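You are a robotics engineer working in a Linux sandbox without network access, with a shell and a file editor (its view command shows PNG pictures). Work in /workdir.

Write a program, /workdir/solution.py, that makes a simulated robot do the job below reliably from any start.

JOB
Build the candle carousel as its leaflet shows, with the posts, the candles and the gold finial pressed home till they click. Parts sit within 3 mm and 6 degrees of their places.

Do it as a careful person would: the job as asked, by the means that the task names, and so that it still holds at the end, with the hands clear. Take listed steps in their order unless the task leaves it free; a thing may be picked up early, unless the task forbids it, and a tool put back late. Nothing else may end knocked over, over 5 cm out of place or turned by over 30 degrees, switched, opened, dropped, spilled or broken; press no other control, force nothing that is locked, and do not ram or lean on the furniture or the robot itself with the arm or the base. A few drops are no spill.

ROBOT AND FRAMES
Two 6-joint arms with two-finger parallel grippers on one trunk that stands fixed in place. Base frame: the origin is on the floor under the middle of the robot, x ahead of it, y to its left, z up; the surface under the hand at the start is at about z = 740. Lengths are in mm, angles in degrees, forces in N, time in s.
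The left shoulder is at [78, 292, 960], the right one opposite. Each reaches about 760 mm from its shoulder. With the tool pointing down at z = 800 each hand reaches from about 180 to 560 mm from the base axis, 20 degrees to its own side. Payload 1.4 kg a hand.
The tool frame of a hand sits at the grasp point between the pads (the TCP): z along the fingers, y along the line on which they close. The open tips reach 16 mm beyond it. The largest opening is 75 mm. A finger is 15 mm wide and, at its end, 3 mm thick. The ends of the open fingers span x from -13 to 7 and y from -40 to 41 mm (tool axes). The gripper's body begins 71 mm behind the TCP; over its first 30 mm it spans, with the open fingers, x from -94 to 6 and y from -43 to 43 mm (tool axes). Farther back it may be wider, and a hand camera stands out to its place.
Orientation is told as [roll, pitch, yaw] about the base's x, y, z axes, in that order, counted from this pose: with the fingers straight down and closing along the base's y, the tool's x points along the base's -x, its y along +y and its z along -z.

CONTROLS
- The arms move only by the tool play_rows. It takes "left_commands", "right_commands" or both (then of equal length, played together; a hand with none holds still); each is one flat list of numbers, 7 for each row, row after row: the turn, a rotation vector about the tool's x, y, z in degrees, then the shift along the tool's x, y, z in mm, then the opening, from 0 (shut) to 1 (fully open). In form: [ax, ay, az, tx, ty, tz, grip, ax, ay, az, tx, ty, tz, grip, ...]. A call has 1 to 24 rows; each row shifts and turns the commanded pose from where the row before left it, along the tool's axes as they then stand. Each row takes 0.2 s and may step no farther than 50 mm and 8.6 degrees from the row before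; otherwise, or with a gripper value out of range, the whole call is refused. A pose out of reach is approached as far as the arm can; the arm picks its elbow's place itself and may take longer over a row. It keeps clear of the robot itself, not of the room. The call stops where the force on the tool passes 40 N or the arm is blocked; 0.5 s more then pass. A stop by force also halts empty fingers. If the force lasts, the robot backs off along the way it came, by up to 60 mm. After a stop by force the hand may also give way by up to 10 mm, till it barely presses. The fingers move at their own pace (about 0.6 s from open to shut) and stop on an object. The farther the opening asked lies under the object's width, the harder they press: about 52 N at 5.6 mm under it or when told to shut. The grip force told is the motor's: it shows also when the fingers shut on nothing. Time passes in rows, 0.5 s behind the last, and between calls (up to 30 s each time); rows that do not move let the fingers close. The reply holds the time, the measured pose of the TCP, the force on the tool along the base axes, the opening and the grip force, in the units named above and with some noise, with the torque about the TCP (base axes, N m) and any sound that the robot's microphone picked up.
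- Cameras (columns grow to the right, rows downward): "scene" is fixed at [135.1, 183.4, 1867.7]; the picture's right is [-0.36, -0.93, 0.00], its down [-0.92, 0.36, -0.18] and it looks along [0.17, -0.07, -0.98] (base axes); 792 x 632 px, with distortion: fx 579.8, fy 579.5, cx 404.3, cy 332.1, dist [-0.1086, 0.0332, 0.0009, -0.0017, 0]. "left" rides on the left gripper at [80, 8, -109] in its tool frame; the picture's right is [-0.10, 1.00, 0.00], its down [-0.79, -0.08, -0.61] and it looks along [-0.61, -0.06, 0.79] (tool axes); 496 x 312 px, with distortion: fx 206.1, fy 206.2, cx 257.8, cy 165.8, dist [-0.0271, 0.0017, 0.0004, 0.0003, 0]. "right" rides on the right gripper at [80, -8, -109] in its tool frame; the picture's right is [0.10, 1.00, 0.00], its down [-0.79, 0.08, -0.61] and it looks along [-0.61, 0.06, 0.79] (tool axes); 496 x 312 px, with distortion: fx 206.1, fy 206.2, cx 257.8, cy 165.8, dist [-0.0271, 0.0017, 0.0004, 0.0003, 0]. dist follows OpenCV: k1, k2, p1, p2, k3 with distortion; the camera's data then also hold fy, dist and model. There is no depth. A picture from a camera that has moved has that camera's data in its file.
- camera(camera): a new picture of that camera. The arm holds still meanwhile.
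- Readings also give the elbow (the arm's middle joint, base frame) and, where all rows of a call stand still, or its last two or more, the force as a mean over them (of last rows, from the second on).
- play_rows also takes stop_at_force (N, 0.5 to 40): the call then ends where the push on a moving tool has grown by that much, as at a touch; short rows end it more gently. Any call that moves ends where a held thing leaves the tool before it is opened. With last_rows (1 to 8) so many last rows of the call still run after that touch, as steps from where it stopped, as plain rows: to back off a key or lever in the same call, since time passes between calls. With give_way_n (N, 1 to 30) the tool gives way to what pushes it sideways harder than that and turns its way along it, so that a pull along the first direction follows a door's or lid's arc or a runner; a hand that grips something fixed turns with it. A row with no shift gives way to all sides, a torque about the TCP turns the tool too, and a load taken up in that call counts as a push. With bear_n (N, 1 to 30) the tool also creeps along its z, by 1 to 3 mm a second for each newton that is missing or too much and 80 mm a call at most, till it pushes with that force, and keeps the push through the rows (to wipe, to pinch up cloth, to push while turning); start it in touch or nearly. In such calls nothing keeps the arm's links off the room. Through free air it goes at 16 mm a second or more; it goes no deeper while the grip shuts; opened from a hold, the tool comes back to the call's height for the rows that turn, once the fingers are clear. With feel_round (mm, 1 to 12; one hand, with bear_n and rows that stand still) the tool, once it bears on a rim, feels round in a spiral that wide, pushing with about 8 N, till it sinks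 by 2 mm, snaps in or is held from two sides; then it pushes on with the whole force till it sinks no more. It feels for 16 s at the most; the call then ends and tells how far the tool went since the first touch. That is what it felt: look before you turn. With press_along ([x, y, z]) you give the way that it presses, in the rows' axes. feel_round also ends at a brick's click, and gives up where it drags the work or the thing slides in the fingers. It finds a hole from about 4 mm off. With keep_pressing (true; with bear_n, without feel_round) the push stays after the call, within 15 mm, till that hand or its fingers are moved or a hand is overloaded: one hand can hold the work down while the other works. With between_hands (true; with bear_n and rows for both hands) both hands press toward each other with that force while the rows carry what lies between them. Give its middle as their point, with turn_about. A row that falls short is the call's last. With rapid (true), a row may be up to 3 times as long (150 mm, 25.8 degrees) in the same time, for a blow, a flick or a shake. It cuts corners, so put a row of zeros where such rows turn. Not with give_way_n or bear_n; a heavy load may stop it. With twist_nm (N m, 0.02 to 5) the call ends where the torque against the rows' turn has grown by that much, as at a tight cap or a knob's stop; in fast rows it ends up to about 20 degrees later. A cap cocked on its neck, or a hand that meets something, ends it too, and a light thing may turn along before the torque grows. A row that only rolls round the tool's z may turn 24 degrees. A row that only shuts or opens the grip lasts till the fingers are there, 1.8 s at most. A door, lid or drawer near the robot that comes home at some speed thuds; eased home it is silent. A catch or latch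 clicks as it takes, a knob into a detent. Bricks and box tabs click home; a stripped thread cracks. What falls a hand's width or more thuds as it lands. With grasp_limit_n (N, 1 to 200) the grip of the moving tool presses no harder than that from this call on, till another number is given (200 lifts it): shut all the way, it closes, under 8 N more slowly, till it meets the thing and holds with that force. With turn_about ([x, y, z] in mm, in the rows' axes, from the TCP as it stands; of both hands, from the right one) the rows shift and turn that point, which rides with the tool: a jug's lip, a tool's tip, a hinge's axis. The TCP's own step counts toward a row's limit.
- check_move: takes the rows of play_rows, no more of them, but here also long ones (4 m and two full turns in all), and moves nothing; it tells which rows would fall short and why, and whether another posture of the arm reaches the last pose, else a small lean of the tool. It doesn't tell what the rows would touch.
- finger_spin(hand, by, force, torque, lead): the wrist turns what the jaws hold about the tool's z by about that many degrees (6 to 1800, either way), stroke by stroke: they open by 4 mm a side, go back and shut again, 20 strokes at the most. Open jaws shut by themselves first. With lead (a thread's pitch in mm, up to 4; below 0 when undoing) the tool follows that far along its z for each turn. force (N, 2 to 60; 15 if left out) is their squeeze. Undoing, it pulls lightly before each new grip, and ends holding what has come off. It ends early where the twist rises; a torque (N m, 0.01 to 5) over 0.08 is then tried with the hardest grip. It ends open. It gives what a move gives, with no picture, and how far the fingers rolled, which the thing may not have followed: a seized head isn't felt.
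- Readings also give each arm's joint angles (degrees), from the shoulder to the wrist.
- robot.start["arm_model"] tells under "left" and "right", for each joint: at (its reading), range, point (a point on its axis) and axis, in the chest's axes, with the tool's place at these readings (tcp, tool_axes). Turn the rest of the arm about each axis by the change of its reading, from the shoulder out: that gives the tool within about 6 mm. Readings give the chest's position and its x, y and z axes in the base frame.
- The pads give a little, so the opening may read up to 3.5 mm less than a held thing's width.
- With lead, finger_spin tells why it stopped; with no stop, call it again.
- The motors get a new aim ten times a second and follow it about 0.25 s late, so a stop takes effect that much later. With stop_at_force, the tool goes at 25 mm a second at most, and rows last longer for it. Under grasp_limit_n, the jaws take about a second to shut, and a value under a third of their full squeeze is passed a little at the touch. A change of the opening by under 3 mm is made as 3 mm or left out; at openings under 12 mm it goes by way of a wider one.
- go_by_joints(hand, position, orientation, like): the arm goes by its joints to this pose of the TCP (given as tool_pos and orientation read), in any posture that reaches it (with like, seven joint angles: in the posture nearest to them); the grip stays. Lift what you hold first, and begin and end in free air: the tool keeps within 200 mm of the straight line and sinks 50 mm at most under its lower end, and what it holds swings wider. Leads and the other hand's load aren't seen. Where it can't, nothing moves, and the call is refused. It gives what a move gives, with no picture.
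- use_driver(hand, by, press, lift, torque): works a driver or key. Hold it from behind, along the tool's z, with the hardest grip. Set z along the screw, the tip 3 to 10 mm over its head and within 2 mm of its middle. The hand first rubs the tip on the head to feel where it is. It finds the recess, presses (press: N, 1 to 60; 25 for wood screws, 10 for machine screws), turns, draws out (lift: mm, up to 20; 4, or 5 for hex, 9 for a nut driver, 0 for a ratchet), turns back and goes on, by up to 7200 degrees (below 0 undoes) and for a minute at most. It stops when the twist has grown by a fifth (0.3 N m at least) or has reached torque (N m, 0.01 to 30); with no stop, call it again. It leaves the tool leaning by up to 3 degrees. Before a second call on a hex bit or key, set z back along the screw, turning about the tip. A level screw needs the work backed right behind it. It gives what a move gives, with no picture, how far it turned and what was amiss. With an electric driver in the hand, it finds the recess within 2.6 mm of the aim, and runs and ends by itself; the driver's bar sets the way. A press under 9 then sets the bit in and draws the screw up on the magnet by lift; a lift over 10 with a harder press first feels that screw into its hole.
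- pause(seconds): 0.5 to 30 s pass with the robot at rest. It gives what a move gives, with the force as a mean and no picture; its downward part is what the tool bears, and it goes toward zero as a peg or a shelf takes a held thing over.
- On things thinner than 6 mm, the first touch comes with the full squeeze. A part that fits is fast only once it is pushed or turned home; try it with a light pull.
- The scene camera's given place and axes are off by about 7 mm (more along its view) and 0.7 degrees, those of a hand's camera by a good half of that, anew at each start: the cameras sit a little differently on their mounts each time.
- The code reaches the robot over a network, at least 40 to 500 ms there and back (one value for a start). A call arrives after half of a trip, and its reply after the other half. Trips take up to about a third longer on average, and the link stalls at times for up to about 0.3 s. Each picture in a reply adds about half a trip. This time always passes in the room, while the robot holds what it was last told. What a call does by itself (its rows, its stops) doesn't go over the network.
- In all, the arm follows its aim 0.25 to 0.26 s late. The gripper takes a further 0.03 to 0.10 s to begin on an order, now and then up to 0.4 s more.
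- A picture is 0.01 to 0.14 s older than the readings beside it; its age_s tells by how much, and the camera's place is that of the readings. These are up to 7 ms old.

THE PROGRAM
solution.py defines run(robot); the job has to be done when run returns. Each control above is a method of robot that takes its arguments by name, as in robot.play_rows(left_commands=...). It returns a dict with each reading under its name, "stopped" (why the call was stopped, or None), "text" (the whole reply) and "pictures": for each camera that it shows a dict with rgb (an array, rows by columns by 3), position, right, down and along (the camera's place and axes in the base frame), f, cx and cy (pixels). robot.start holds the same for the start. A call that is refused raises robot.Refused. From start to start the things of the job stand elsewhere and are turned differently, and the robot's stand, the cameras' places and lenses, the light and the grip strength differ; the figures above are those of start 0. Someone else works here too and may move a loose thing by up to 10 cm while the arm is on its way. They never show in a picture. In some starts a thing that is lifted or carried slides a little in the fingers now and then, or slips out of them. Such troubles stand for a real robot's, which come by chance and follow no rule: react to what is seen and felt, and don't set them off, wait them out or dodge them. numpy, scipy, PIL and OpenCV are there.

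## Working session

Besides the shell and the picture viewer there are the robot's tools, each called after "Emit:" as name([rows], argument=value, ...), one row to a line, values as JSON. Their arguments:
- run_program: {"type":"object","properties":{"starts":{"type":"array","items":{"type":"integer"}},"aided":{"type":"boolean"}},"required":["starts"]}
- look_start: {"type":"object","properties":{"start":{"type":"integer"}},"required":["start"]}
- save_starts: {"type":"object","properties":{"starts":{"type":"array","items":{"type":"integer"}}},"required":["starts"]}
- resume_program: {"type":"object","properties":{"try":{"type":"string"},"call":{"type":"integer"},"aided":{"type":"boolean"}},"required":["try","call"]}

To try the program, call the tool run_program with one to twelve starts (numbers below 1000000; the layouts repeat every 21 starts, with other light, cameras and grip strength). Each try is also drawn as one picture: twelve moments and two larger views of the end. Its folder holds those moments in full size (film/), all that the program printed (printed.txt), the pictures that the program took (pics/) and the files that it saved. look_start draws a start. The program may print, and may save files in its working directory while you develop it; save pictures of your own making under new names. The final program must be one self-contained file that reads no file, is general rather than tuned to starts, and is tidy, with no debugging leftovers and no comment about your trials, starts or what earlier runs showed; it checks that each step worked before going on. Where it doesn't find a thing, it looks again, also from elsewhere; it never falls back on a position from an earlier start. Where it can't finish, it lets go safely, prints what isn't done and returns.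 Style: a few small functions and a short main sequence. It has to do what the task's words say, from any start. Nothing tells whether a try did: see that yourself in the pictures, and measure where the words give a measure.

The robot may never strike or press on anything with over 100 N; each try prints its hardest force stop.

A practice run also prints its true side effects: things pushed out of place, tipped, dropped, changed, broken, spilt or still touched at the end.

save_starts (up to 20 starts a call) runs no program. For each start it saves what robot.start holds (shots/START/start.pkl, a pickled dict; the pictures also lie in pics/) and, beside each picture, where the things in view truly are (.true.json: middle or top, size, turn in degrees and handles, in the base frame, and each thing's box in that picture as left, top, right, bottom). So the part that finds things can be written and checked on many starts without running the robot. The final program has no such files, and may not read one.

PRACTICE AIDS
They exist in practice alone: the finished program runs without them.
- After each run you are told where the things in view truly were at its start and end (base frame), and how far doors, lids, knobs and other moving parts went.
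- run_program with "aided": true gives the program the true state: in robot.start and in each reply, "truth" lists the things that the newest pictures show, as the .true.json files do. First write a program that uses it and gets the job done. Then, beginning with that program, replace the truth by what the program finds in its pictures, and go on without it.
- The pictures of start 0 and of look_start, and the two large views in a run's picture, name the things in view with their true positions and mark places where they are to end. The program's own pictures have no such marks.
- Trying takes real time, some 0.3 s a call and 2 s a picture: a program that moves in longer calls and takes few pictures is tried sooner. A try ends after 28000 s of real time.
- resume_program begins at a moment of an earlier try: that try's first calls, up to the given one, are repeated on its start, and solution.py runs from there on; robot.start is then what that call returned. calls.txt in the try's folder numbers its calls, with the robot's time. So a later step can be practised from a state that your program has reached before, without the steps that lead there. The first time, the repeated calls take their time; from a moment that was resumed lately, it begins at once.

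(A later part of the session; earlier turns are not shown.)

```bash
cd /workdir && cat src/h_arm.py src/i_room.py
```

```text
# ---------------------------------------------------------------- moving an arm

def eased(length, step):
    """The shares of a way for rows of about this step, slowing down at the end."""
    count = int(length / step) + 1
    return np.r_[1:count, count - np.array([0.4, 0.1, 0] if length > 10 * count else [0])] / count


class Arm:
    """Moves one arm to true poses, making up for the friction, backlash and softness of its joints."""

    def __init__(self, robot, world, side):
        self.robot, self.world, self.side = robot, world, side
        self.motors = inverse(tool_reading(robot.start, side))
        self.slack, self.way = np.zeros(6), np.zeros(6)
        self.lag = np.c_[FRICTION, np.zeros((6, 2))]
        self.doubt = np.array([np.diag([0.2 * f, 0.1 * DEG, 0.25 * DEG]) ** 2 for f in FRICTION])
        self.opening = self.width = 75.0
        self.reply, self.aim, self.clicked = robot.start, None, False
        self.take_stand()

    def pose(self):
        return self.world.pose(self.side)

    def take_stand(self):
        """Makes the pose that the arm is in its aim."""
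        reading = tool_reading(self.reply, self.side)
        self.note(self.robot.go_by_joints(hand=self.side, position=list(self.reply[self.side + "_tool_pos"]),
                                          orientation=list(self.reply[self.side + "_orientation"])))
        self.aim, self.way = reading, np.zeros(6)

    def track(self, motors):
        self.slack = np.clip(self.slack - (motors - self.motors), -BACKLASH, BACKLASH)
        self.motors = motors

    def read(self, tool):
        self.track(inverse(tool))
        self.world.arm_moved(self.side, self.motors + self.slack)

    def listen(self, reply):
        self.clicked |= any(sound in line for line in reply["text"].splitlines() if line.startswith("heard")
                            for sound in ("snap", "click"))
        return reply

    def note(self, reply):
        self.reply, self.width = self.listen(reply), reply[self.side + "_opening"]
        self.read(tool_reading(reply, self.side))
        self.world.hands[self.side] = hand_shape(self.side, round(self.width * 4) / 4)

    def play(self, aims):
        """Sends the tool's aim through these poses, a row for each."""
        rows = []
        for aim in aims:
            start, change = self.aim, gap(self.aim, aim)
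            count = int(max(np.linalg.norm(change[:3]) / 49, np.linalg.norm(change[3:]) / (8.4 * DEG))) + 1
            for share in np.arange(1, count + 1) / count:
                step, self.aim = inv(self.aim) @ nudged(start, change * share), nudged(start, change * share)
                rows += [*(turn_of(step[:3, :3]) / DEG), *step[:3, 3], self.opening / 75]
        for first in range(0, len(rows), 7 * 24):
            commands = [float(v) for v in rows[first:first + 7 * 24]]
            self.note(self.robot.play_rows(**{self.side + "_commands": commands}))
            astray = self.reply["stopped"] or "out of reach" in self.reply["text"]
            if astray:
                break
        reply = self.reply
        if astray:
            log('   ASTRAY', reply["stopped"], heard(reply))  #D
            self.take_stand()
        return reply

    def grip(self, opening):
        self.opening = opening
        return self.play([self.aim])

    def lag_rates(self, q):
        """What the joints' lag behind their aim depends on: way of motion, a constant, and the weight they bear."""
        return np.c_[self.way, np.ones(6), leverage(q)]

    def follow(self, path, forces=None, point=np.zeros(3), rest=1):
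        """Moves the joints through a path of angles, exerting these forces at a point of the tool's frame."""
        links, slack, aims = self.motors + self.slack, self.slack, []
        self.way = np.zeros(6)
        for number, q in enumerate(path):
            moving = np.abs(q - links) > 0.1 * DEG
            self.way, links = np.where(moving, np.sign(q - links), self.way), np.where(moving, q, links)
            aim = q + np.where(self.way, self.way * BACKLASH, -slack) + (self.lag * self.lag_rates(q)).sum(1)
            if forces is not None:
                aim += deflection(q, forces[number], point)
            aims.append(forward(np.clip(aim, JOINT_RANGE[0] + DEG, JOINT_RANGE[1] - DEG)))
            self.track(links - np.where(self.way, -self.way * BACKLASH, slack))
        return self.play(aims + aims[-1:] * rest)

    def creep(self, joint, angle):
        """Turns one joint slowly by a small angle, while friction holds the others."""
        aim, start = inverse(self.aim) - 0.4 * self.way * self.lag[:, 0], self.motors + self.slack
        self.way = np.eye(6)[joint] * np.sign(angle)
        ends = start + self.way * BACKLASH + (self.lag * self.lag_rates(start)).sum(1)
        first, aims = min(1, 0.11 * DEG / abs(angle)), []
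        for share in (0, 0.5, 0.8, 1, 1):
            aim[joint] = ends[joint] + angle * (first + share * (1 - first))
            aims.append(forward(aim))
        return self.play(aims)

    def relax(self):
        """Stops pushing on whatever the hand touches."""
        self.follow([self.motors + self.slack])

    def learn_lag(self):
        """Learns from how far the joints stayed behind their aim after a free move."""
        rates = self.lag_rates(self.motors)
        surprise = inverse(self.aim) - self.motors - (self.lag * rates).sum(1)
        for joint in np.flatnonzero((self.way != 0) & (np.abs(surprise) < 1.2 * DEG)):
            self.doubt[joint] += np.eye(3) * (0.015 * DEG) ** 2
            shared = self.doubt[joint] @ rates[joint]
            gain = shared / (rates[joint] @ shared + (0.2 * DEG) ** 2)
            self.lag[joint] += gain * surprise[joint]
            self.doubt[joint] -= np.outer(gain, shared)

    def line(self, goal, step):
        """Joint angles on the straight way to a pose."""
        here, end = self.pose(), self.world.solve(self.side, goal)
        return [self.world.solve(self.side, nudged(here, gap(here, goal) * share))
                for share in eased(stride(self.motors, end), step)]

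    def move(self, goal, step):
        """A straight move through free air."""
        reply = self.follow(self.line(goal, step))
        self.learn_lag()
        return reply

    def settle(self, goal):
        """Corrects the tool's place, aiming beyond the goal where the arm stays short. Gives the mm that are left."""
        beyond = np.zeros(3)
        for count in range(4):
            off = gap(self.pose(), goal)[:3]
            left = np.abs(off @ goal[:3, :3]).max()
            log('   grasp err', off)  #D
            if left < 2.2 or count == 3:
                return left
            beyond = np.clip(beyond + 0.6 * off * (count > 0), -7, 7)
            self.move(pose(beyond) @ goal, 10)

    def glide(self, stops, step):
        """A move through free air by way of some sets of joint angles."""
        reply = self.follow([p + share * (q - p) for p, q in zip([self.motors, *stops], stops)
                             for share in eased(stride(p, q), step)])
        self.learn_lag()
        return reply

    def picture(self):
        """A picture from the hand's camera, taken at rest."""
        for _ in range(3):
            data = self.listen(self.robot.camera(camera=self.side))["pictures"][self.side]
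            picture = Picture(data, self.world.tints[self.side])
            before = forward(self.motors)
            self.read(pose(-SHOULDERS[self.side]) @ picture.stated @ inv(self.world.stated_mount[self.side]))
            if np.linalg.norm(gap(before, forward(self.motors)) * doubts(1, 200 / DEG, 200 / DEG)) < 1.2:
                break
        return picture


# ---------------------------------------------------------------- keeping clear

PLATFORM = np.mgrid[90:151:15, -425:426:10, 853:894:20].reshape(3, -1).T
LEAFLET_FOOT, LEAFLET_LEAN = 615.0, 0.5


def links(q, T, side):
    """The arm's links and the camera as capsules (end, end, radius), for joint angles q and tool pose T."""
    wrist = carry(T, -WRIST_TO_TCP)
    pitch, forearm = rz(q[0]) @ ry(q[1] + q[2] + q[3]), rz(q[0]) @ ry(q[1] + q[2])
    knuckle = wrist + 74 * pitch[:, 2]
    camera = carry(T, [87, 8 if side == "left" else -8, -119])
    return [(wrist, wrist + 55 * pitch[:, 0], 44), (wrist, knuckle, 44),
            (knuckle, knuckle - forearm @ [245, 0, 30], 48),
            (camera, camera, 25), (camera, carry(T, [-20, 0, -135]), 8)]


def distance_to(capsule, points):
    a, b, radius = capsule
    share = np.clip((points - a) @ (b - a) / ((b - a) @ (b - a) + 1e-9), 0, 1)
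    return np.linalg.norm(points - a - share[:, None] * (b - a), axis=1) - radius


class Room:
    """The things round an arm, as points on their surfaces."""

    def __init__(self, world, side, reach=0.0, floor=TABLE, changed=None):
        """reach: the leaflet stands beyond this x. changed: other poses for some things."""
        self.world, self.side, self.floor = world, side, floor
        self.wall = max(LEAFLET_FOOT, reach)
        poses = {name: world.pose(name) for name in world.things() if side not in world.chain(name)} | (changed or {})
        self.points = np.vstack([carry(T, world.shape(name).skin) for name, T in poses.items()]
                                + [PLATFORM + world.pose(side + " shoulder")[:3, 3] - SHOULDERS[side]])
        self.tree = cKDTree(self.points)

    def free(self, points):
        """How far points are from the table and from the leaning leaflet."""
        ahead = self.wall + LEAFLET_LEAN * (points[:, 2] - TABLE) - points[:, 0]
        return np.minimum(points[:, 2] - self.floor, ahead / np.hypot(1, LEAFLET_LEAN))

    def reserve(self, T):
        """Joint angles for tool pose T, and how many degrees they stay off their stops."""
        q = self.world.solve(self.side, T)
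        return q, min(margin(q), margin(q + self.world.bend(self.side, q, self.world.state)))

    def clearance(self, T, hand, load=(), tips=0.0):
        """The least gap, up to 30 mm, between the room and the arm with its load; negative if T is out of reach.

        The fingertips count as farther from the table by tips."""
        q, reserve = self.reserve(T)
        if reserve < 3:
            return reserve - 100
        corners, capsules = carry(T, hand.extent), links(q, T, self.side)
        gaps = [30, self.free(corners + np.outer(hand.extent[:, 2] > -20, tips * UP)).min()]
        if len(load):
            gaps += [self.free(carry(T, load)).min(), self.tree.query(carry(T, load), distance_upper_bound=30)[0].min()]
        for a, b, radius in capsules:
            near = self.points[self.tree.query_ball_point((a + b) / 2, np.linalg.norm(b - a) / 2 + radius + 30)]
            gaps += [self.free(np.array([a, b])).min() - radius, distance_to((a, b, radius), near).min(initial=30)]
        near = carry(inv(T), self.points[self.tree.query_ball_point(carry(T, hand.middle), hand.radius + 30)])
        near = near[(abs(near - hand.middle) < hand.extent.max(0) - hand.middle + 30).all(1)]
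        return min(gaps + [(near @ planes[:, :3].T + planes[:, 3]).max(1).min(initial=30) for planes, _ in hand.hulls])

    def within_reach(self, T):
        """Tool pose T, or one near it with the wrist bent no farther than it can."""
        q = self.reserve(T)[0]
        limit = min(JOINT_RANGE[1, 3], WRIST_FOLD + q[2]) - max(0, self.world.bend(self.side, q, self.world.state)[3])
        q[3] = min(q[3], limit - 6 * DEG)
        return self.world.tool_at(self.side, q)

    def exits(self, T, hand, load):
        """Joint angles at tool pose T, and at places behind, beside and above it."""
        beside = max((pose([*step, 0]) @ T for step in around(8, 25)), key=lambda X: self.clearance(X, hand, load))
        feet = [T, T @ pose([0, 0, -40]), T @ pose([0, 0, -90]), beside]
        places = [T] + [self.within_reach(lifted(X, up)) for X, up in product(feet, (0, 35, 75, 130, 200))][1:]
        bearing = self.reserve(T)[0][0]
        aloft = [pose(rz(bearing) @ [out, 0, up], facing(bearing, 25 * DEG))
                 for out, up in product((300, 380, 460), (20, 90))]
        return [self.reserve(X)[0] for X in places] + [inverse(X) for X in aloft]

    def route(self, a, b, hand, load=()):
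        """Joint angles that lead from pose a to pose b round whatever stands between, or None.

        Near a and b the way may be as narrow as it is there, but one that soon widens is preferred."""
        ends = [(T[:3, 3], self.clearance(T, hand, load)) for T in (a, b)]
        stops = np.array(self.exits(a, hand, load) + self.exits(b, hand, load)[::-1])

        def passable(q, berth, widening):
            T = self.world.tool_at(self.side, q)
            for place, narrow in ends:
                way = np.linalg.norm(T[:3, 3] - place)
                berth = min(berth, max(narrow - 3 + 0.15 * max(0, way - 60), min(narrow - 3 + widening * way, 6)))
            return self.clearance(T, hand, load) >= berth

        def joined(i, j, demand):
            shares = np.linspace(0, 1, int(stride(stops[i], stops[j]) / 12) + 3)[1:-1]
            return all(passable(stops[i] + share * (stops[j] - stops[i]), *demand)
                       for share in sorted(shares, key=lambda share: share * 7.3 % 1))

        for demand in ((28, 0.25), (15, 0.25), (28, 0), (15, 0), (5, 0)) if ends[1][1] > -50 else ():
            if joined(0, -1, demand):
                return stops[-1:]
            usable = [True] + [passable(q, *demand) for q in stops[1:-1]] + [True]
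            lengths, checked = (stride(stops[:, None], stops) + 30) * np.outer(usable, usable), set()
            while (after := dijkstra(lengths, indices=len(stops) - 1, return_predecessors=True)[1])[0] >= 0:
                way = [0]
                while after[way[-1]] >= 0:
                    way.append(after[way[-1]])
                for i, j in zip(way, way[1:]):
                    if (i, j) not in checked and not joined(i, j, demand):
                        lengths[i, j] = lengths[j, i] = 0
                        break
                    checked.add((i, j))
                else:
                    return stops[way[1:]]
        return None
```

```bash
cd /workdir && cat src/j_plan.py src/o_build.py
```

```text
# ---------------------------------------------------------------- choosing grips

# The leaflet: the parts of each step, what they go on, and their seats on that.
STEPS = [
    (["turntable"], "base", [(0, 0, 25.5)]),
    (["toadstool 1", "toadstool 2", "tree"], "turntable", [(x, y, 8) for x, y in PEGS]),
    (["post 1", "post 2"], "base", [(x, y, 20) for x, y in SOCKETS]),
    (["candle 1", "candle 2", "candle 3", "candle 4"], "base", [(x, y, 20) for x, y in CUPS]),
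    (["bridge"], "base", [(0, 0, 150)]),
    (["fan"], "turntable", [(0, 0, 145.4)]),
    (["finial"], "turntable", [(0, 0, 169.4)]),
]
FIGURES = ("toadstool", "tree")
LONG = ("turntable", "post")

# Where a part is gripped: height on its axis, how near the fingertips, its width there; how far it slides into
# its seat and how well it has to be aimed; whether it clicks; and the leans of the hand to its axis, best first.
Part = namedtuple("Part", "height tips width travel aim clicks leans")
PARTS = {
    "base": Part(44, 4, 5, 0, 0, False, (30, 20, 40, 10, 50)),
    "turntable": Part(122, 2, 11.8, 31.5, 1.5, False, (20, 30, 10, 40, 50, 60, 75)),
    "toadstool": Part(31.5, 8, 31, 9.6, 1.5, False, (46, 42, 50, 30, 15, 0, 60, 75)),
    "tree": Part(36, 8, 26, 9.6, 1.5, False, (46, 42, 50, 30, 15, 0, 60, 75)),
    "post": Part(95, 2, 18, 13, 1.1, True, (25, 15, 35, 5, 45, 60, 75)),
    "candle": Part(48, 4, 13.9, 10.7, 1.1, True, (25, 33, 15, 42, 5, 52, -10, 60, 75)),
    "bridge": Part(10, 10, 28, 54, 0.7, False, (25, 35, 15, 0, 42, -15, 46)),
    "fan": Part(20.5, 10, 28.8, 33.2, 1.1, False, (35, 44, 25, 50, 15, 0)),
    "finial": Part(17.5, 9, 21.6, 9.2, 1.4, True, (56, 62, 70, 84, 100, 115, 45, 35, 25, 15, -84, -68, -52)),
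}
Grip = namedtuple("Grip", "score side lean pick")
# How much wider than a part the fingers open, and how far it is lifted at least.
GAPE, LIFT = 20, 35
# The score of a good grip, and how much better another one has to be to make up for putting the part down once more.
GOOD_GRIP, GAIN = 85, 15


def hold(name, lean):
    """The tool's pose on a part."""
    part, R = PARTS[kind(name)], facing(0, lean * DEG)
    return pose(part.height * UP - R @ [0.35 * part.tips - 4, 0, part.tips], R)


def tool_poses(name, P, H, skews=(0,)):
    """The tool's poses on a part at pose P, with the hold H turned round the part's axis.

    A lying part can also be taken askew; the fingers then turn it."""
    middle = pose(carry(P, PARTS[kind(name)].height * UP))
    if kind(name) == "bridge":
        spins, skews = np.array([0, np.pi]), (0,)
    elif P[2, 2] < 0.7:
        spins = np.arctan2(P[2, 1], P[2, 0]) + np.arctan2(H[0, 1], H[1, 1]) + np.array([0, np.pi])
    else:
        spins = np.arange(-170, 171, 10) * DEG - np.arctan2(P[1, 0], P[0, 0]) + np.arctan2(H[0, 1], H[1, 1])
        skews = (0,)
    return [middle @ pose([0, 0, 0], rz(skew * DEG)) @ inv(middle) @ P @ pose([0, 0, 0], rz(spin)) @ H
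            for spin in spins for skew in skews]


def off_floor(T, floor):
    """Tool pose T, raised where the fingertips would touch what the part rests on."""
    lowest = max(TABLE + 2, floor + 4 * (floor > TABLE + 10))
    return lifted(T, max(0, lowest - carry(T, box((-4, 5.5), (-15, 15), (15,)))[:, 2].min()))


def comfort(room, T, rise):
    """How well the joints suit tool pose T and a rise from it; below zero if they do not."""
    q, reserve = room.reserve(T)
    if reserve > 4:
        reserve = min(reserve, room.reserve(lifted(T, rise + 12))[1])
    return 20 + min(reserve, 20) - 4 * (q[4] ** 2 + 0.5 * q[5] ** 2) if reserve > 4 else -1


def elbow_room(room, T, hand, rise):
    """A score up to 34 for the space round the hand at T and above it; below zero if there is none."""
    narrow = room.clearance(T, hand, tips=20)
    if narrow > 2:
        narrow = min(narrow, room.clearance(lifted(T, rise), hand, tips=20))
    return 3 * min(narrow, 8) + 0.5 * min(narrow, 20) if narrow > 2 else -100


def best_pose(room, name, P, poses, rise):
    """The best of some tool poses on a part at pose P, with its score; (-1, None) if none will do."""
    hand, best = hand_shape(room.side, PARTS[kind(name)].width + GAPE), (-1, None)
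    options = [(comfort(room, T, rise) - 50 * (T[:3, 1] @ P[:3, 2]) ** 2, T) for T in poses]
    for score, T in sorted(options, key=lambda option: -option[0]):
        if score > 0 and score + 34 > best[0]:
            best = max(best, (score + elbow_room(room, T, hand, rise), T), key=lambda option: option[0])
    return best


def holds(world, name, P, rise, among=None, changed=None):
    """The ways to hold a part at pose P, as ((side, lean), (score, tool pose))."""
    floor = carry(P, world.shape(name).extent)[:, 2].min()
    for side in SIDES:
        room = Room(world, side, P[0, 3] + 35, changed=(changed or {}) | {name: P})
        for lean in PARTS[kind(name)].leans:
            if among is None or (side, lean) in among:
                poses = [off_floor(T, floor) for T in tool_poses(name, P, hold(name, lean), range(-30, 31, 10))]
                score, T = best_pose(room, name, P, poses, rise)
                if score > 0:
                    yield (side, lean), (score, T)


def placing(world, name, P, rise):
    """The best tool pose that puts a held part at pose P, with its score."""
    side = world.parent[name]
    room = Room(world, side, P[0, 3] + 35)
    return best_pose(room, name, P, tool_poses(name, P, world.relative(name, side)), rise)


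def best_grip(name, picks, places, tried):
    """The best grip that serves both to pick a part up and to place it, or None. Grips that were tried count less."""
    leans = PARTS[kind(name)].leans
    grips = [Grip(min(a, b) + 0.3 * (a + b) - 1.5 * leans.index(lean) - 8 * tried[name, side, lean], side, lean, pick)
             for (side, lean), (a, pick) in picks.items() if (side, lean) in places for b in places[side, lean][:1]]
    return max(grips, key=lambda grip: grip.score, default=None)


def push(q, newtons):
    """A downward force for an arm at joint angles q; the harder, the more it leans outward to spare the wrist."""
    return newtons * (rz(q[0])[:, 0] * newtons / 200 - UP)


def can_press(world, name, side, T):
    """Whether the wrist is stiff enough to press a part down, with the tool at pose T."""
    q, foot = world.solve(side, T), (inv(T) @ world.pose(name))[:3, 3]
    return np.abs(deflection(q, push(q, 40), foot)[3:]).max() < 19 * DEG


def choose_press(world, name, tried):
    """The best grip for pressing home a part that stands in its seat, or None."""
    ways = holds(world, name, world.pose(name), 15, set(product(SIDES, range(5, 43))))
    grips = [Grip(score - abs(lean - 22) / 2 + 20 * can_press(world, name, side, T) - 8 * tried[name, side, lean],
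                  side, lean, T) for (side, lean), (score, T) in ways]
    return max(grips, key=lambda grip: grip.score, default=None)


def rise_from(name):
    return PARTS[kind(name)].travel + 10


def lift_for(name):
    return max(LIFT, rise_from(name))


def seatings(world, name, goal, changed=None):
    """The ways to hold a part in its seat so that the camera sees how it stands, and the peg under a figure."""
    leans = [lean for lean in PARTS[kind(name)].leans[:3 if kind(name) in FIGURES else None] if lean > -20]
    return dict(holds(world, name, goal, rise_from(name), set(product(SIDES, leans)), changed))


def choose_grip(world, name, goal, tried):
    places = seatings(world, name, goal)
    return best_grip(name, dict(holds(world, name, world.pose(name), lift_for(name), places)), places, tried)


def choose_spin(world, name, seats, tried):
    """The turn of the turntable that gives the best grip on a figure; 0 if none gains anything."""
    P, picks, options = world.pose("turntable"), dict(holds(world, name, world.pose(name), LIFT)), []
    for seat in seats if picks else ():
        facings = [np.angle(complex(*carry(inv(P), SHOULDERS[side])[:2]) / complex(*seat[:2])) for side in SIDES]
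        for angle in [0, *facings]:
            turned = P @ pose([0, 0, 0], rz(angle))
            changed = {other: turned @ world.relative("turntable", other)
                       for other in ["turntable", *world.riders("turntable")]}
            places = seatings(world, name, turned @ pose(seat), changed)
            grip = best_grip(name, picks, places, tried)
            score = grip.score if grip else max((score - 60 for score, _ in places.values()), default=-100)
            options.append((score - 4 * bool(angle) - abs(angle) / (20 * DEG), angle))
    return max(options, default=(0, 0))[1]


def free_poses(world, name):
    """Poses in which a part can rest on the table with room round it, the handiest first."""
    others = cKDTree(np.vstack([carry(world.pose(other), world.shape(other).skin)[:, :2]
                                for other in world.things() if name not in world.chain(other)]))
    spots, chosen, patch = np.mgrid[300:561:20, -300:461:20].reshape(2, -1).T, [], PATCHES[kind(name)]
    middle = world.pose("base")[1, 3] if "base" in world.parent else 0
    for spot in sorted(spots[others.query(spots)[0] > min(SHAPES[kind(name)].radius, 60) + 40],
                       key=lambda spot: np.hypot(2 * (spot[0] - 400), spot[1] - middle)):
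        if all(np.linalg.norm(spot - other) > 70 for other in chosen) and len(chosen) < 8:
            chosen.append(spot)
            for tilt in sorted({0, *patch.tilts}):
                for yaw in range(0, 360 if tilt else patch.period or 1, 45):
                    yield resting(name, tilt, yaw * DEG, spot)


def choose_relay(world, name, goal, tried, least):
    """A grip and a pose on the table that lead to the goal by grips with at least some score, or None."""
    picks, places = dict(holds(world, name, world.pose(name), LIFT)), seatings(world, name, goal)
    best = least, None
    for P in free_poses(world, name) if picks and places else ():
        there = dict(holds(world, name, P, LIFT, picks | places))
        first, second = best_grip(name, picks, there, tried), best_grip(name, there, places, tried)
        if first and second and min(first.score, second.score) > best[0]:
            best = min(first.score, second.score), (first, P)
        if best[0] > GOOD_GRIP + 10:
            break
    return best[1]


def buildable(world, P):
    """Whether the hands can bring the parts to their seats on a base at pose P."""
    changed = {"base": P}
    for names, parent, seats in STEPS:
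        for name, seat in zip(names, sorted(seats, key=lambda seat: -carry(changed[parent], seat)[0])):
            goal = changed[parent] @ pose(seat)
            ways = holds(world, name, goal, rise_from(name) + 12 * (name == "bridge"), None, changed)
            if parent == "base" and all(score < 55 for _, (score, _) in ways):
                return False
            changed[name] = goal
    return True


def choose_base_pose(world):
    """The nearest pose of the base at which the carousel can be built, or None."""
    P = world.pose("base")
    others = cKDTree(np.vstack([carry(world.pose(name), world.shape(name).skin)[:, :2]
                                for name in world.things() if "base" not in world.chain(name)]))
    moves = [np.array([x, y, 0, 0, 0, angle * DEG]) for x in range(0, -141, -20) for y in range(-80, 81, 20)
             for angle in (0, -22, 22, -45, 45)]
    for move in sorted(moves, key=lambda move: np.hypot(np.linalg.norm(move[:2]) / 45, move[5] / (28 * DEG)))[1:]:
        if others.query(P[:2, 3] + np.outer([0.5, 1], move[:2]))[0].min() > 120 \
                and buildable(world, nudged(P, move)) and buildable(world, nudged(P, 0.7 * move)):
            return nudged(P, move)
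    return None


# ---------------------------------------------------------------- building

# How many actions one part may take.
PATIENCE = 24


class Builder(Handler):
    """Goes through the leaflet's steps."""

    def __init__(self, robot):
        super().__init__(robot)
        self.spins, self.stock_taken, self.actions = 0, False, Counter()

    def done(self, name, parent):
        return self.world.parent.get(name) == parent and (name in self.clicked or not PARTS[kind(name)].clicks)

    def open_steps(self):
        """The steps that are not done, each with the parts that it still lacks."""
        steps = [([name for name in names if not self.done(name, parent)], parent, seats)
                 for names, parent, seats in STEPS]
        return [step for step in steps if step[0]]

    def free_seats(self, parent, seats):
        """The seats that may be filled next: any peg, else the farthest one."""
        free = sorted((np.array(seat, float) for seat in seats if not self.world.occupied(parent, seat)),
                      key=lambda seat: -carry(self.world.pose(parent), seat)[0])
        return free if parent == "turntable" else free[:1]

    def insert(self, name, parent, seats):
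        """Brings the held part into one of some seats."""
        world = self.world
        self.arms[world.parent[name]].clicked = False
        for spot in TRIES:
            ways = [(*placing(world, name, world.pose(parent) @ pose(seat), rise_from(name)), seat) for seat in seats]
            _, stance, seat = max(ways, key=lambda way: way[0])
            log('  try', name, spot, '%.0f' % _)  #D
            if stance is None:
                self.set_down(name, free_poses(world, name))
                raise Trouble(f"the {name} could not reach its seat as it was held")
            seating = Seating(self, name, parent, seat)
            if seating.thread(stance, spot):
                if seating.part.clicks and can_press(world, name, seating.side, seating.arm.pose()):
                    seating.press()
                return seating.release()
        raise Trouble(f"the {name} did not go into its seat")

    def press_home(self, name, parent, seats):
        """Takes a part that sits loosely in its seat from above, and presses it home."""
        world = self.world
        self.survey("scene")
        seat = min(np.array(seats, float), key=lambda seat: np.linalg.norm(seat - world.anchor[name][:3, 3]))
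        grip = choose_press(world, name, self.tried)
        if grip is None:
            raise Trouble(f"no hand can press the {name}")
        log(name, 'regrip', *grip[1:3])  #D
        self.tried[name, grip.side, grip.lean] += 1
        self.reach_for(name, grip.side, grip.pick)
        self.arms[grip.side].clicked = False
        self.close_on(name, grip.side)
        seating = Seating(self, name, parent, seat)
        seating.press()
        seating.release()

    def spin_turntable(self, angle):
        """Turns the turntable by its shaft, by up to this angle."""
        world, strokes = self.world, []
        P, way = world.pose("turntable"), int(np.sign(angle))
        for side, lean in product(SIDES, (15, 30, 45)):
            room, hand, run = Room(world, side, P[0, 3] + 35), hand_shape(side, PARTS["turntable"].width + GAPE), []
            for T in tool_poses("turntable", P, hold("turntable", lean))[::way]:
                score = comfort(room, T, 0)
                run = run + [(score, T)] if score > 0 and room.clearance(T, hand) > 6 else []
                part = run[-max(round(abs(angle) / (10 * DEG)), 2) - 1:]
                if len(part) > 1:
                    strokes.append((10 * len(part) + min(score for score, _ in part), side, [T for _, T in part]))
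        if not strokes:
            raise Trouble("no hand can turn the turntable")
        _, side, poses = max(strokes, key=lambda stroke: stroke[0])
        log('  spin', angle / DEG, side, len(poses))  #D
        arm = self.arms[side]
        self.reach_for("turntable", side, poses[0])
        arm.grip(0)
        L, start, P = world.relative(side, "turntable"), arm.pose(), world.pose("turntable")
        arm.follow([world.solve(side, P @ pose([0, 0, 0], rz(way * 5 * DEG * k)) @ inv(P) @ start)
                    for k in range(1, 2 * len(poses) - 1)])
        R = (inv(world.pose("base")) @ arm.pose() @ L)[:3, :3]
        log('   spun', (inv(world.pose("base")) @ arm.pose() @ L)[:3, 3], arm.reply[side + '_contact_force'], arm.width, heard(arm.reply))  #D
        self.let_go("turntable", side, "base", pose(STEPS[0][2][0], swing(R[:, 2], UP) @ R), doubts(0.35, 0.5, 4))
        self.look(side, "base", "turntable", *world.children("turntable"), spins={"turntable": 40})

    def slide_base(self, goal):
        """Slides the bare base by its pin to a pose."""
        world, options, P = self.world, [], self.world.pose("base")
        log('move base', D(gap(P, goal)))  #D
        for side, lean in product(SIDES, PARTS["base"].leans):
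            room = Room(world, side)
            poses = [T for T in tool_poses("base", P, hold("base", lean)) if comfort(room, goal @ inv(P) @ T, 25) > 25]
            options.append((*best_pose(room, "base", P, poses, 25), side))
        score, T, side = max(options, key=lambda option: option[0])
        if score < 0:
            raise Trouble("no hand can reach the base")
        arm = self.arms[side]
        self.reach_for("base", side, T)
        arm.grip(0)
        L = world.relative(side, "base")
        path = arm.line(goal @ inv(L), 8)
        arm.follow(path, [3.5 * UP + unit(gap(P, goal)[:3])] * len(path))
        now = arm.pose() @ L
        log('   dragged', D(gap(goal, now)), arm.reply[side + '_contact_force'], arm.width)  #D
        flat = pose(np.r_[now[:2, 3], TABLE], swing(now[:3, 2], UP) @ now[:3, :3])
        self.let_go("base", side, None, flat, doubts([5, 5, 0.3], 0.1, 6))
        self.look(side, "base")

    def bring_base_near(self):
        """Puts the bare base where the hands can build on it, if it does not stand so."""
        for _ in range(3):
            goal = None if buildable(self.world, self.world.pose("base")) else choose_base_pose(self.world)
            if goal is None:
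                return
            self.slide_base(goal)

    def relay(self, name, goals, least):
        """Puts a part down elsewhere or the other way up, if it can then be taken well. Tells whether it did."""
        for goal in goals:
            if way := choose_relay(self.world, name, goal, self.tried, least):
                log('relay', way[0][:3], way[1][:3, 3], way[1][:3, 2])  #D
                self.take(name, way[0])
                self.set_down(name, [way[1], *free_poses(self.world, name)])
                return True
        return False

    def locate(self, names, parent):
        """Makes sure where these parts are, and what they go on. Gives those that were found."""
        world = self.world
        self.survey("scene")
        if parent in self.missing() or set(names) & set(self.missing()):
            self.find_missing()
        names = [name for name in names if name in world.parent]
        if not names or parent not in world.parent:
            raise Trouble("a part cannot be found")
        for name in names:
            P = world.pose(name)
            if world.parent[name] is None and (P[2, 2] < 0.7 or P[2, 3] > TABLE + 10 or name == "finial"):
                self.inspect(name)
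        return [name for name in names if world.parent[name] != parent]

    def fetch(self, names, parent, seats):
        """Takes one of these parts so that it can go into one of these seats, or does what that needs first."""
        world, names = self.world, self.locate(names, parent)
        if not names:
            return
        if not world.children("base"):
            self.bring_base_near()
        seats = self.free_seats(parent, seats)
        goals = [world.pose(parent) @ pose(seat) for seat in seats]
        grips = [(choose_grip(world, name, goal, self.tried), name) for name, goal in product(names, goals)]
        grip, name = max(grips, key=lambda option: option[0].score if option[0] else -np.inf)
        log(name, grip and '%.0f %s %d' % grip[:3], 't', max(a.reply['t'] for a in self.arms.values()))  #D
        score = grip.score if grip else -GAIN
        may_spin = kind(name) in FIGURES and self.spins < 2 and score <= GOOD_GRIP
        angle = choose_spin(world, name, seats, self.tried) if may_spin else 0
        self.spins = self.spins + 1 if angle else 0
        if angle:
            self.spin_turntable(angle)
        elif score + GAIN >= GOOD_GRIP or not self.relay(name, goals, score + GAIN):
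            if not grip:
                raise Trouble(f"no hand can take the {name} to its seat")
            self.take(name, grip)

    def advance(self, names, parent, seats):
        """Does the next thing that a step needs."""
        held, loose = self.held(), [name for name in names if self.world.parent.get(name) == parent]
        if not self.stock_taken:
            self.take_stock()
            self.stock_taken = True
        elif held in names and parent in self.world.parent:
            self.insert(held, parent, self.free_seats(parent, seats))
        elif held:
            self.set_down(held, free_poses(self.world, held))
        elif loose:
            self.press_home(loose[0], parent, seats)
        else:
            self.fetch(names, parent, seats)

    def recover(self, troubles):
        """Draws the hands back and looks round; after repeated trouble puts the held part aside."""
        name = self.held()
        for side, arm in self.arms.items():
            if side not in self.parked:
                if not self.world.children(side):
                    arm.grip(min(75, max(arm.opening, arm.width + GAPE)))
                if troubles > 1:
                    self.world.loosen(side + " offsets", np.full(6, 0.3 * DEG))
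                self.back_off(side)
                self.survey(side)
        if not name and troubles > 1:
            self.park(*SIDES)
        self.survey("scene")
        if name and troubles % 2 == 0:
            self.set_down(name, free_poses(self.world, name))

    def build(self):
        """Works till all steps are done, or till one part has taken too many goes."""
        troubles, shaken = Counter(), False
        while steps := self.open_steps():
            stage = len(steps), len(steps[0][0])
            self.actions[stage] += 1
            if self.actions[stage] > PATIENCE:
                return
            try:
                if shaken:
                    shaken = False
                    self.recover(troubles[stage])
                else:
                    self.advance(*steps[0])
            except Exception as trouble:
                print(trouble)
                log('TROUBLE', trouble, '' if isinstance(trouble, (Trouble, self.robot.Refused)) else __import__('traceback').format_exc())  #D
                troubles[stage], shaken = troubles[stage] + 1, True

    def review(self):
        """A last look at the carousel and round it, for a part that has come off again."""
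        with suppress(Exception):
            if "base" in self.world.parent:
                self.survey(self.view(lifted(self.world.pose("base"), 60)[:3, 3], 300))
            self.park(*SIDES)
            self.survey("scene")

    def clear_hands(self):
        """Puts down whatever is still held and takes both hands away."""
        for _ in range(3):
            with suppress(Exception):
                if name := self.held():
                    self.back_off(self.world.parent[name])
                    self.set_down(name, free_poses(self.world, name))
        for side, _ in product(SIDES, range(3)):
            with suppress(Exception):
                if side not in self.parked:
                    self.back_off(side)
                    self.park(side)
```

```bash
cd /workdir && cat src/k_find.py src/l_shop.py
```

```text
# ---------------------------------------------------------------- finding things

# How a thing shows from afar: its main paint, the height of that patch on its axis and its size; after how many
# degrees it looks the same when upright; and the tilts at which it can rest.
Patch = namedtuple("Patch", "paint height size period tilts")
PATCHES = {
    "base": Patch(WALNUT, 16, 55, 180, (0,)),
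    "block": Patch(PINE, 20, 45, 180, (0,)),
    "fan": Patch(RED, 22, 10, 45, (0,)),
    "turntable": Patch(PINE, 8, 30, 0, (0, 106)),
    "bridge": Patch(GREEN, 10, 50, 180, (0,)),
    "post": Patch(PINE, 66, 35, 0, (90,)),
    "candle": Patch(RED, 32, 16, 0, (90,)),
    "toadstool": Patch(RED, 36, 10, 0, (0, 77)),
    "tree": Patch(GREEN, 30, 11, 0, (0, 95)),
    "finial": Patch(BRASS, 14, 8, 0, (84, 0)),
}
Guess = namedtuple("Guess", "parent local deviations odds")
ALIKE = np.eye(5)
ALIKE[BRASS, [WALNUT, PINE]] = ALIKE[PINE, BRASS] = 0.7
FIELD = np.mgrid[150:701:4, -640:721:4].transpose(1, 2, 0)
BIG = ["base", "block", "fan", "turntable", "bridge"]
# The radii between which a round thing shows how it is turned.
MARKED = {"base": (60, 98), "turntable": (28, 38), "fan": (0, 80)}
# The score at which a search has found a thing.
SURE = 0.36


def resting(name, tilt, yaw, place, floor=TABLE):
    """The pose of a thing that rests on a level surface, with its patch over place."""
    R = rz(yaw) @ ry(tilt * DEG)
    foot = np.r_[place[:2] - PATCHES[kind(name)].height * R[:2, 2], floor - (SHAPES[kind(name)].extent @ R[2]).min()]
    return pose(foot, R)


def over_table(picture, eye):
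    """A mask over the field of the places that lie within the table as a picture shows it."""
    seen = carry(eye, np.dstack([FIELD, np.full(FIELD.shape[:2], TABLE)]).reshape(-1, 3))
    pixels = picture.project(seen).reshape(FIELD.shape)
    grey = (look_up(picture.paints[PALE], pixels) > 0.5) & (abs(look_up(picture.rgb[..., 1], pixels) - 0.95) < 0.3)
    grey = cv2.erode(np.uint8(grey & picture.inside(pixels)), np.ones((5, 5)))
    if grey.any():
        cv2.fillConvexPoly(grey, cv2.convexHull(cv2.findNonZero(grey)), 1)
    return cv2.dilate(grey, np.ones((13, 13)))


def floors(world, name):
    """The height of what a thing could rest on, over the field; only a part that was handled can be off the table."""
    heights = np.full(FIELD.shape[:2], TABLE)
    for support, radius, top in (("base", 100, 20), ("turntable", 53, 7.5)):
        if name in world.handled and kind(name) not in BIG and support in world.parent:
            P = world.pose(support)
            heights[(np.linalg.norm(FIELD - P[:2, 3], axis=2) < radius) & (P[2, 2] > 0.9)] = P[2, 3] + top
    return heights


def unexplained_patches(world, picture, camera, name):
    """Places where the picture shows a thing's paint but nothing else is known to be, the strongest first.

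    Each comes with the height of the floor under it."""
    patch, eye, floor = PATCHES[kind(name)], inv(world.pose(camera)), floors(world, name)
    level = (resting(name, patch.tilts[0], 0, np.zeros(2), 0) @ [0, 0, patch.height, 1])[2]
    spots = np.dstack([FIELD, floor + level])
    seen = carry(eye, spots.reshape(-1, 3))
    pixels = picture.project(seen)
    paint = look_up(picture.paints[patch.paint], pixels.reshape(FIELD.shape)).ravel()
    paint *= picture.inside(pixels) & (seen[:, 2] > 0.4 * np.linalg.norm(seen, axis=1))
    painted, hidden = np.flatnonzero(paint > 0.05), np.zeros(len(paint), np.uint8)
    sought = [] if world.parent.get(name) else [name, *world.riders(name)]
    far, known, _ = first_hit(world.bodies(camera, *sought), unit(seen[painted]))
    hidden[painted] = np.isin(known, (patch.paint, PLAIN)) | (far < np.linalg.norm(seen[painted], axis=1) + 6)
    hidden = cv2.dilate(hidden.reshape(FIELD.shape[:2]), np.ones((3, 3)))
    paint = paint.reshape(hidden.shape) * (1 - hidden) * over_table(picture, eye)
    near, wide = (gaussian_filter(paint, size / 4, mode="constant") for size in (patch.size, 2 * patch.size))
    strength = near - wide
    peaks = (strength == maximum_filter(strength, 7)) & (strength > 0.035)
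    best = np.argsort(-strength[peaks])[:6]
    return zip(spots[peaks][best], floor[peaks][best])


def seat_guesses(world, name):
    """The free seats and holes in which a part might stand."""
    homes = [(parent, seats) for names, parent, seats in STEPS if name in names and name in world.handled]
    if kind(name) in ("post", "candle"):
        homes.append(("block", [(*slot, 5) for slot in SLOTS]))
    for parent, seats in homes:
        deviations = doubts([0.7, 0.7, 0.4 if parent == "block" else 2], 1, 6 * (name == "fan"))
        for seat, spin in product(seats, (0, 15, 30) if name == "fan" else (0,)):
            if parent in world.parent and not world.occupied(parent, seat):
                yield Guess(parent, pose(seat, rz(spin * DEG)), deviations, 1.5)


def free_guesses(world, picture, camera, name):
    """The poses in which a thing might rest where a picture shows its paint."""
    patch, eye = PATCHES[kind(name)], world.pose(camera)[:3, 3]
    former = turn_of(world.pose(name)[:3, :3])[2] if world.riders(name) else 0
    for spot, floor in unexplained_patches(world, picture, camera, name):
        for tilt in patch.tilts:
            period, spread = 360 if tilt else patch.period, 3 + patch.size / 7
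            level = (resting(name, tilt, 0, spot, floor) @ [0, 0, patch.height, 1])[2]
            place = eye + (spot - eye) * (level - eye[2]) / (spot[2] - eye[2])
            deviations = doubts([spread, spread, 0.4], 2 * bool(tilt) + 0.1, 6 * bool(period))
            for yaw in former + (np.arange(0, max(period, 1), 15) - period / 2) * DEG:
                yield Guess(None, resting(name, tilt, yaw, place, floor), deviations,
                            1 if tilt == patch.tilts[0] else 0.95 if name in BIG else 0.8)


def likeness(picture, shape, T, others):
    """How well a shape at pose T in the camera is filled with its paints, and how colourless it is round it."""
    corners = picture.project(carry(T, shape.skin))
    low = np.maximum(corners.min(0) - 6, 0).astype(int)
    high = np.minimum(corners.max(0) + 6, picture.size - 1).astype(int)
    stride = 1 + int((high - low).max()) // 90
    rows, columns = np.mgrid[low[1]:high[1] + 1:stride, low[0]:high[0] + 1:stride]
    rays = picture.rays(np.c_[columns.ravel(), rows.ravel()])
    far, paint, _ = (v.reshape(*rows.shape, -1)[..., 0] for v in first_hit([(shape, T)], rays))
    other = first_hit(others, rays)[0].reshape(rows.shape)
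    inside = (far < other) & (paint < BLACK)
    distance = cv2.distanceTransform(np.uint8((paint < 0) & np.isinf(other)), cv2.DIST_L2, 3) * stride
    ring = (distance > 1.9) & (cv2.distanceTransform(np.uint8(paint < 0), cv2.DIST_L2, 3) * stride < 5 + stride)
    paints = picture.paints[:BLACK, rows, columns]
    filled = (ALIKE[paint[inside]] * paints[:, inside].T).max(1, initial=0).sum() / (inside.sum() + 3)
    return filled, 1 - paints[:, ring].max(0, initial=0).sum() / (ring.sum() + 3)


def search(world, picture, camera, name):
    """Looks for a thing all over a picture, and takes it into the world if it is found. Tells whether it was."""
    shape, eye, from_afar = SHAPES[kind(name)], inv(world.pose(camera)), camera == "scene camera"
    riders = [(world.shape(rider), world.relative(name, rider)) for rider in world.riders(name)]
    fixed = world.bodies(camera, name, *world.riders(name))
    doubted = lru_cache(lambda parent: world.spread(camera, parent))

    def staged(guess):
        frame = eye @ world.pose(guess.parent)
        axes, lever, T = np.kron(np.eye(2), frame[:3, :3]), np.eye(6), frame @ guess.local
        lever[:3, 3:] = np.cross(np.eye(3), T[:3, 3] - frame[:3, 3]).T
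        spread = axes * guess.deviations ** 2 @ axes.T + lever @ doubted(guess.parent) @ lever.T
        return T, spread, fixed + [(rider, T @ L) for rider, L in riders]

    def roughly(guess):
        T, spread, others = staged(guess)
        outline = Outline(picture, shape, T, others, eye[:3, 2], 4.0)
        return slide_to_match(picture, outline, T, spread)[1] if len(outline.points) >= 8 else -1

    def closely(guess):
        fit = fit_outline(picture, shape, *staged(guess), eye[:3, 2])
        others = fit and fixed + [(rider, fit[0] @ L) for rider, L in riders]
        return fit[3] * np.prod(likeness(picture, shape, fit[0], others)) if fit else 0, guess, fit

    def moved(guess, T, angle):
        """The guess, brought to where a fit has ended and turned on the spot."""
        P, height = inv(eye) @ T, PATCHES[kind(name)].height * UP
        R = rz(angle + turn_of(P[:3, :3] @ guess.local[:3, :3].T)[2]) @ guess.local[:3, :3]
        return guess._replace(local=pose(np.r_[(carry(P, height) - R @ height)[:2], guess.local[2, 3]], R))

    guesses = [] if from_afar else list(seat_guesses(world, name))
    if not from_afar or name in world.handled or kind(name) not in ("post", "candle"):
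        guesses += free_guesses(world, picture, camera, name)
    fits, taken = [], Counter()
    for guess in sorted(guesses, key=roughly, reverse=True):
        taken[guess.odds] += 1
        if taken[guess.odds] <= 5:
            fits.append(closely(guess))
    for score, guess, fit in sorted(fits, key=lambda option: -option[0])[:2]:
        if score > 0.12 and guess.parent is None:
            angles = (0, -12, 12) if guess.deviations[5] else (0,)
            fits += [closely(moved(guess, fit[0], angle * DEG)) for angle in angles]
    score, guess, fit = max(fits, key=lambda option: option[0] * option[1].odds * (option[0] > SURE), default=(0, 0, 0))
    log('   search', name, '%.2f' % max(score, *(f[0] for f in fits), 0) if score < SURE else '%.2f' % score, guess and guess[0], fit and carry(inv(eye) @ fit[0], shape.middle))  #D
    if score > SURE:
        world.put(name, guess.parent, guess.local, guess.deviations * ([1] if guess.parent else [20, 20, 1, 1, 1, 3]))
        world.learn(camera, name, *fit[:3])
    return score > SURE


def find_spin(world, picture, camera, name, span):
    """Finds how a thing has turned about its own axis, by up to span degrees, from what stands out on it."""
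    marks = [name] + [rider for rider in world.children(name) if kind(rider) in FIGURES]
    fixed, T = world.bodies(camera, *marks), world.relative(camera, name)
    angles, scores = np.arange(-span, span + 1, 2.5) * DEG, []
    for angle in angles:
        bodies = [(world.shape(mark), T @ pose([0, 0, 0], rz(angle)) @ world.relative(name, mark)) for mark in marks]
        matches = []
        for body in bodies:
            outline = Outline(picture, *body, fixed + [other for other in bodies if other is not body], spacing=1.5)
            radius = np.hypot(*outline.points[:, :2].T)
            telling = (body is not bodies[0]) | (radius > MARKED[name][0]) & (radius < MARKED[name][1])
            matches += list(outline.contrast(picture, outline.pixels[:, None], 1.5)[0][telling, 0])
        scores.append(sum(matches) / (len(matches) + 10))
    best = np.argmax(scores - 0.03 * (angles / angles[-1]) ** 2)
    log('   spin of', name, '%.0f' % (angles[best] / DEG), '%.2f' % scores[best], 'next %.2f' % np.max(scores, where=abs(angles - angles[best]) > 9 * DEG, initial=-1))  #D
    if scores[best] > 0.15:
        world.anchor[name] = world.anchor[name] @ pose([0, 0, 0], rz(angles[best]))
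        world.loosen(name, doubts(0, 0, 2), axes=world.anchor[name][:3, :3])
    return scores[best] > 0.15


# ---------------------------------------------------------------- looking round

class Trouble(Exception):
    """A step did not go as planned."""


THINGS = BIG + ["toadstool 1", "toadstool 2", "tree", "finial", "post 1", "post 2",
                "candle 1", "candle 2", "candle 3", "candle 4"]
# Places on the table at which a hand's camera is pointed in turn, to cover all that the arms can reach.
LOOKOUTS = [(440, 230), (480, -200), (400, 450), (330, 30), (560, 40), (330, -400), (570, 400), (570, -380), (260, 280)]
SAFE_HEIGHT = TABLE + 190


class Shop:
    """The robot at the table, with what it knows."""

    def __init__(self, robot):
        self.robot, self.world = robot, World(robot.start)
        self.arms = {side: Arm(robot, self.world, side) for side in SIDES}
        self.parked, self.hands_seen, self.clicked, self.last_seen, self.tried = set(), set(), set(), {}, Counter()

    def travel(self, side, T, floor=TABLE, step=36.0):
        """Takes a hand and what it holds to pose T, round everything else."""
        world, arm = self.world, self.arms[side]
        held = world.children(side)
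        load = carry(world.relative(side, held[0]), world.shape(held[0]).skin[::3]) if held else ()
        room = Room(world, side, max(T[0, 3], arm.pose()[0, 3]) + 35, floor)
        way = room.route(arm.pose(), T, hand_shape(side, round(max(arm.opening, arm.width))), load)
        if way is None:
            raise Trouble(f"the {side} hand has no free way")
        self.parked.discard(side)
        reply = arm.glide(way, step)
        log('   travel', side, len(way), 'err', gap(T, arm.pose())[:3], 't', reply['t'], heard(reply))  #D
        if reply["stopped"] or np.linalg.norm(gap(T, arm.pose())[:3]) > 25:
            raise Trouble(f"the {side} hand did not arrive")

    def try_travel(self, side, T):
        with suppress(Trouble):
            self.travel(side, T)
            return True
        return False

    def back_off(self, side):
        """Draws a hand away from the work: straight up if it holds a part, else the roomiest way."""
        arm, held = self.arms[side], self.world.children(side)
        T, hand = arm.pose(), self.world.hands[side]
        room = Room(self.world, side, T[0, 3] + 35)
        ways = [(0, rise_from(held[0])), (0, 20)] if held else [(65, 0), (35, 35), (0, 60), (0, 35), (30, 0)]
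        ends = [lifted(T @ pose([0, 0, -back]), up) for back, up in ways]
        narrows = [min(room.clearance(nudged(T, gap(T, X) * share), hand) for share in (0.3, 0.6, 1)) for X in ends]
        if max(narrows) > -50:
            arm.move(ends[np.argmax(np.minimum(narrows, 0 if held else 30))], step=12)

    def park(self, *sides):
        for side in sides:
            if side not in self.parked:
                bearing = (105 if side == "left" else -105) * DEG
                self.travel(side, pose(SHOULDERS[side] + rz(bearing) @ [290, 0, 75], facing(bearing, 15 * DEG)))
                self.parked.add(side)

    def use(self, side):
        """Clears the table for one arm."""
        self.park(*(other for other in SIDES if other != side))
        return self.arms[side]

    def view(self, point, distance, floor=TABLE):
        """Points one hand's camera at a place from about this distance. Gives that hand's side."""
        options = []
        for side in (side for side in SIDES if not self.world.children(side)):
            room, hand = Room(self.world, side, 0, floor), hand_shape(side, 75)
            bearing = np.arctan2(*(point - SHOULDERS[side])[1::-1])
            for tilt, aside, farther in product((0, 12, 25, 40), (0, -25, 25, -50, 50), (1, 1.2, 1.5)):
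                R, ray = (facing(bearing + aside * DEG, angle * DEG) for angle in (tilt, tilt + 20))
                T = pose(point - farther * distance * ray[:, 2] - R @ self.world.stated_mount[side][:3, 3], R)
                cost = abs(tilt - 20) + abs(aside) / 2 + 100 * farther + np.linalg.norm(point - SHOULDERS[side]) / 5
                options.append((cost, room, hand, T))
        for _, room, hand, T in sorted(options, key=lambda option: option[0]):
            if room.reserve(T)[1] > 8 and room.clearance(T, hand) > 22:
                self.use(room.side).opening = 75
                self.travel(room.side, T, floor)
                return room.side
        raise Trouble("no hand can look there")

    def picture(self, side):
        """A picture from a hand's camera, or with side "scene" from the fixed one."""
        if side == "scene":
            return Picture(self.robot.camera(camera=side)["pictures"][side], self.world.tints[side])
        picture, state = self.arms[side].picture(), (side, round(self.arms[side].width / 12))
        if state not in self.hands_seen:
            self.hands_seen.add(state)
            self.world.observe(picture, side + " camera", side)
        return picture

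    def look(self, side, *names, spins=()):
        """Brings the poses of some things up to date. Gives, for those in view, the share that was found.

        spins tells which of them may have turned on the spot, and by how many degrees."""
        world, picture, camera, shares = self.world, self.picture(side), side + " camera", {}
        out, before = [], freeze(self)  #D
        for name in names:
            e, e2 = world.relative(camera, name), world.relative(world.parent[name], name)  #D
            if world.parent[name] == side and kind(name) in LONG:
                world.follow_slide(picture, camera, name)
            shares[name] = world.observe(picture, camera, name)
            if name in spins and find_spin(world, picture, camera, name, spins[name]):
                shares[name] = world.observe(picture, camera, name)
            if shares[name] is not None: out.append(f'{name} {shares[name]:.2f} ' + '%.1f/%.1f' % tuple(np.linalg.norm(carry(a, world.shape(name).middle) - carry(b, world.shape(name).middle)) for a, b in ((e, world.relative(camera, name)), (e2, world.relative(world.parent[name], name)))))  #D
        snap(self, side, 'look', before=before, names=names, spins=spins); log('   look', len(LOG) - 1, ', '.join(out))  #D
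        return {name: share for name, share in shares.items() if share is not None}

    def follow_up(self, picture, camera, name):
        """Looks for a thing that does not show as expected: it may have turned on the spot, or moved.

        A mounted part is given up only where a hand's camera shows what it sat on, and the seat empty."""
        world, parent, nearby = self.world, self.world.parent[name], camera != "scene camera"
        if kind(name) in FIGURES and parent == "turntable" and nearby:
            find_spin(world, picture, camera, parent, 180)
        elif name == "fan":
            find_spin(world, picture, camera, name, 23)
        found = world.observe(picture, camera, name)
        if found is None or found >= (0.25 if parent else FOUND):
            return
        if "base" in world.chain(parent):
            gone = found < 0.15 and (world.observe(picture, camera, parent) or 0) >= FOUND
        else:
            gone = not search(world, picture, camera, name) and found < 0.2 and not parent
        if gone and nearby and not world.children(name):
            self.lose(name)

    def survey(self, side):
        """Checks everything that a camera shows, and looks for what is missing or has moved."""
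        world, picture, camera = self.world, self.picture(side), side + " camera"
        before = freeze(self)  #D
        shares = {name: world.observe(picture, camera, name) for name in self.known()}
        log('   survey', side, len(LOG), ', '.join(f'{n} {f:.2f}' for n, f in shares.items() if f is not None))  #D
        for name, found in shares.items():
            if found is not None and found < FOUND and world.parent[name] not in SIDES and name not in self.clicked:
                self.follow_up(picture, camera, name)
        for name in self.missing():
            search(world, picture, camera, name)
        if side == "scene" and "base" in world.parent and not world.children("base"):
            find_spin(world, picture, camera, "base", 90)
            world.observe(picture, camera, "base")
        snap(self, side, 'survey', before=before)  #D

    def known(self):
        """The things whose places are known, each after what it stands on."""
        names = [name for name in THINGS if name in self.world.parent]
        return sorted(names, key=lambda name: len(self.world.chain(name)))

    def missing(self):
        return [name for name in THINGS if name not in self.world.parent]

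    def lose(self, name):
        self.last_seen[name] = self.world.pose(name)[:2, 3]
        self.world.forget(name)

    def find_missing(self, first=()):
        """Looks from one place after the other until everything is found."""
        for point in [*(self.last_seen[name] for name in self.missing() if name in self.last_seen), *first, *LOOKOUTS]:
            if self.missing():
                with suppress(Trouble):
                    self.survey(self.view(np.r_[point, TABLE], 340, SAFE_HEIGHT))

    def take_stock(self):
        self.survey("scene")
        self.park(*SIDES)
        for name in self.world.children(None):
            self.lose(name)
        self.world.reset("scene camera", SCENE_DOUBT)
        self.survey("scene")
        for point in LOOKOUTS[:2]:
            self.survey(self.view(np.r_[point, TABLE], 340, SAFE_HEIGHT))
        self.find_missing([self.world.pose("block")[:2, 3]] if "block" in self.world.parent else [])

    def inspect(self, name):
        """Looks closely at a thing that does not simply stand on the table, to be sure how it lies."""
        side = self.view(carry(self.world.pose(name), self.world.shape(name).middle), 200)
        self.lose(name)
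        self.survey(side)
        if name not in self.world.parent:
            raise Trouble(f"the {name} is not where it was")
```

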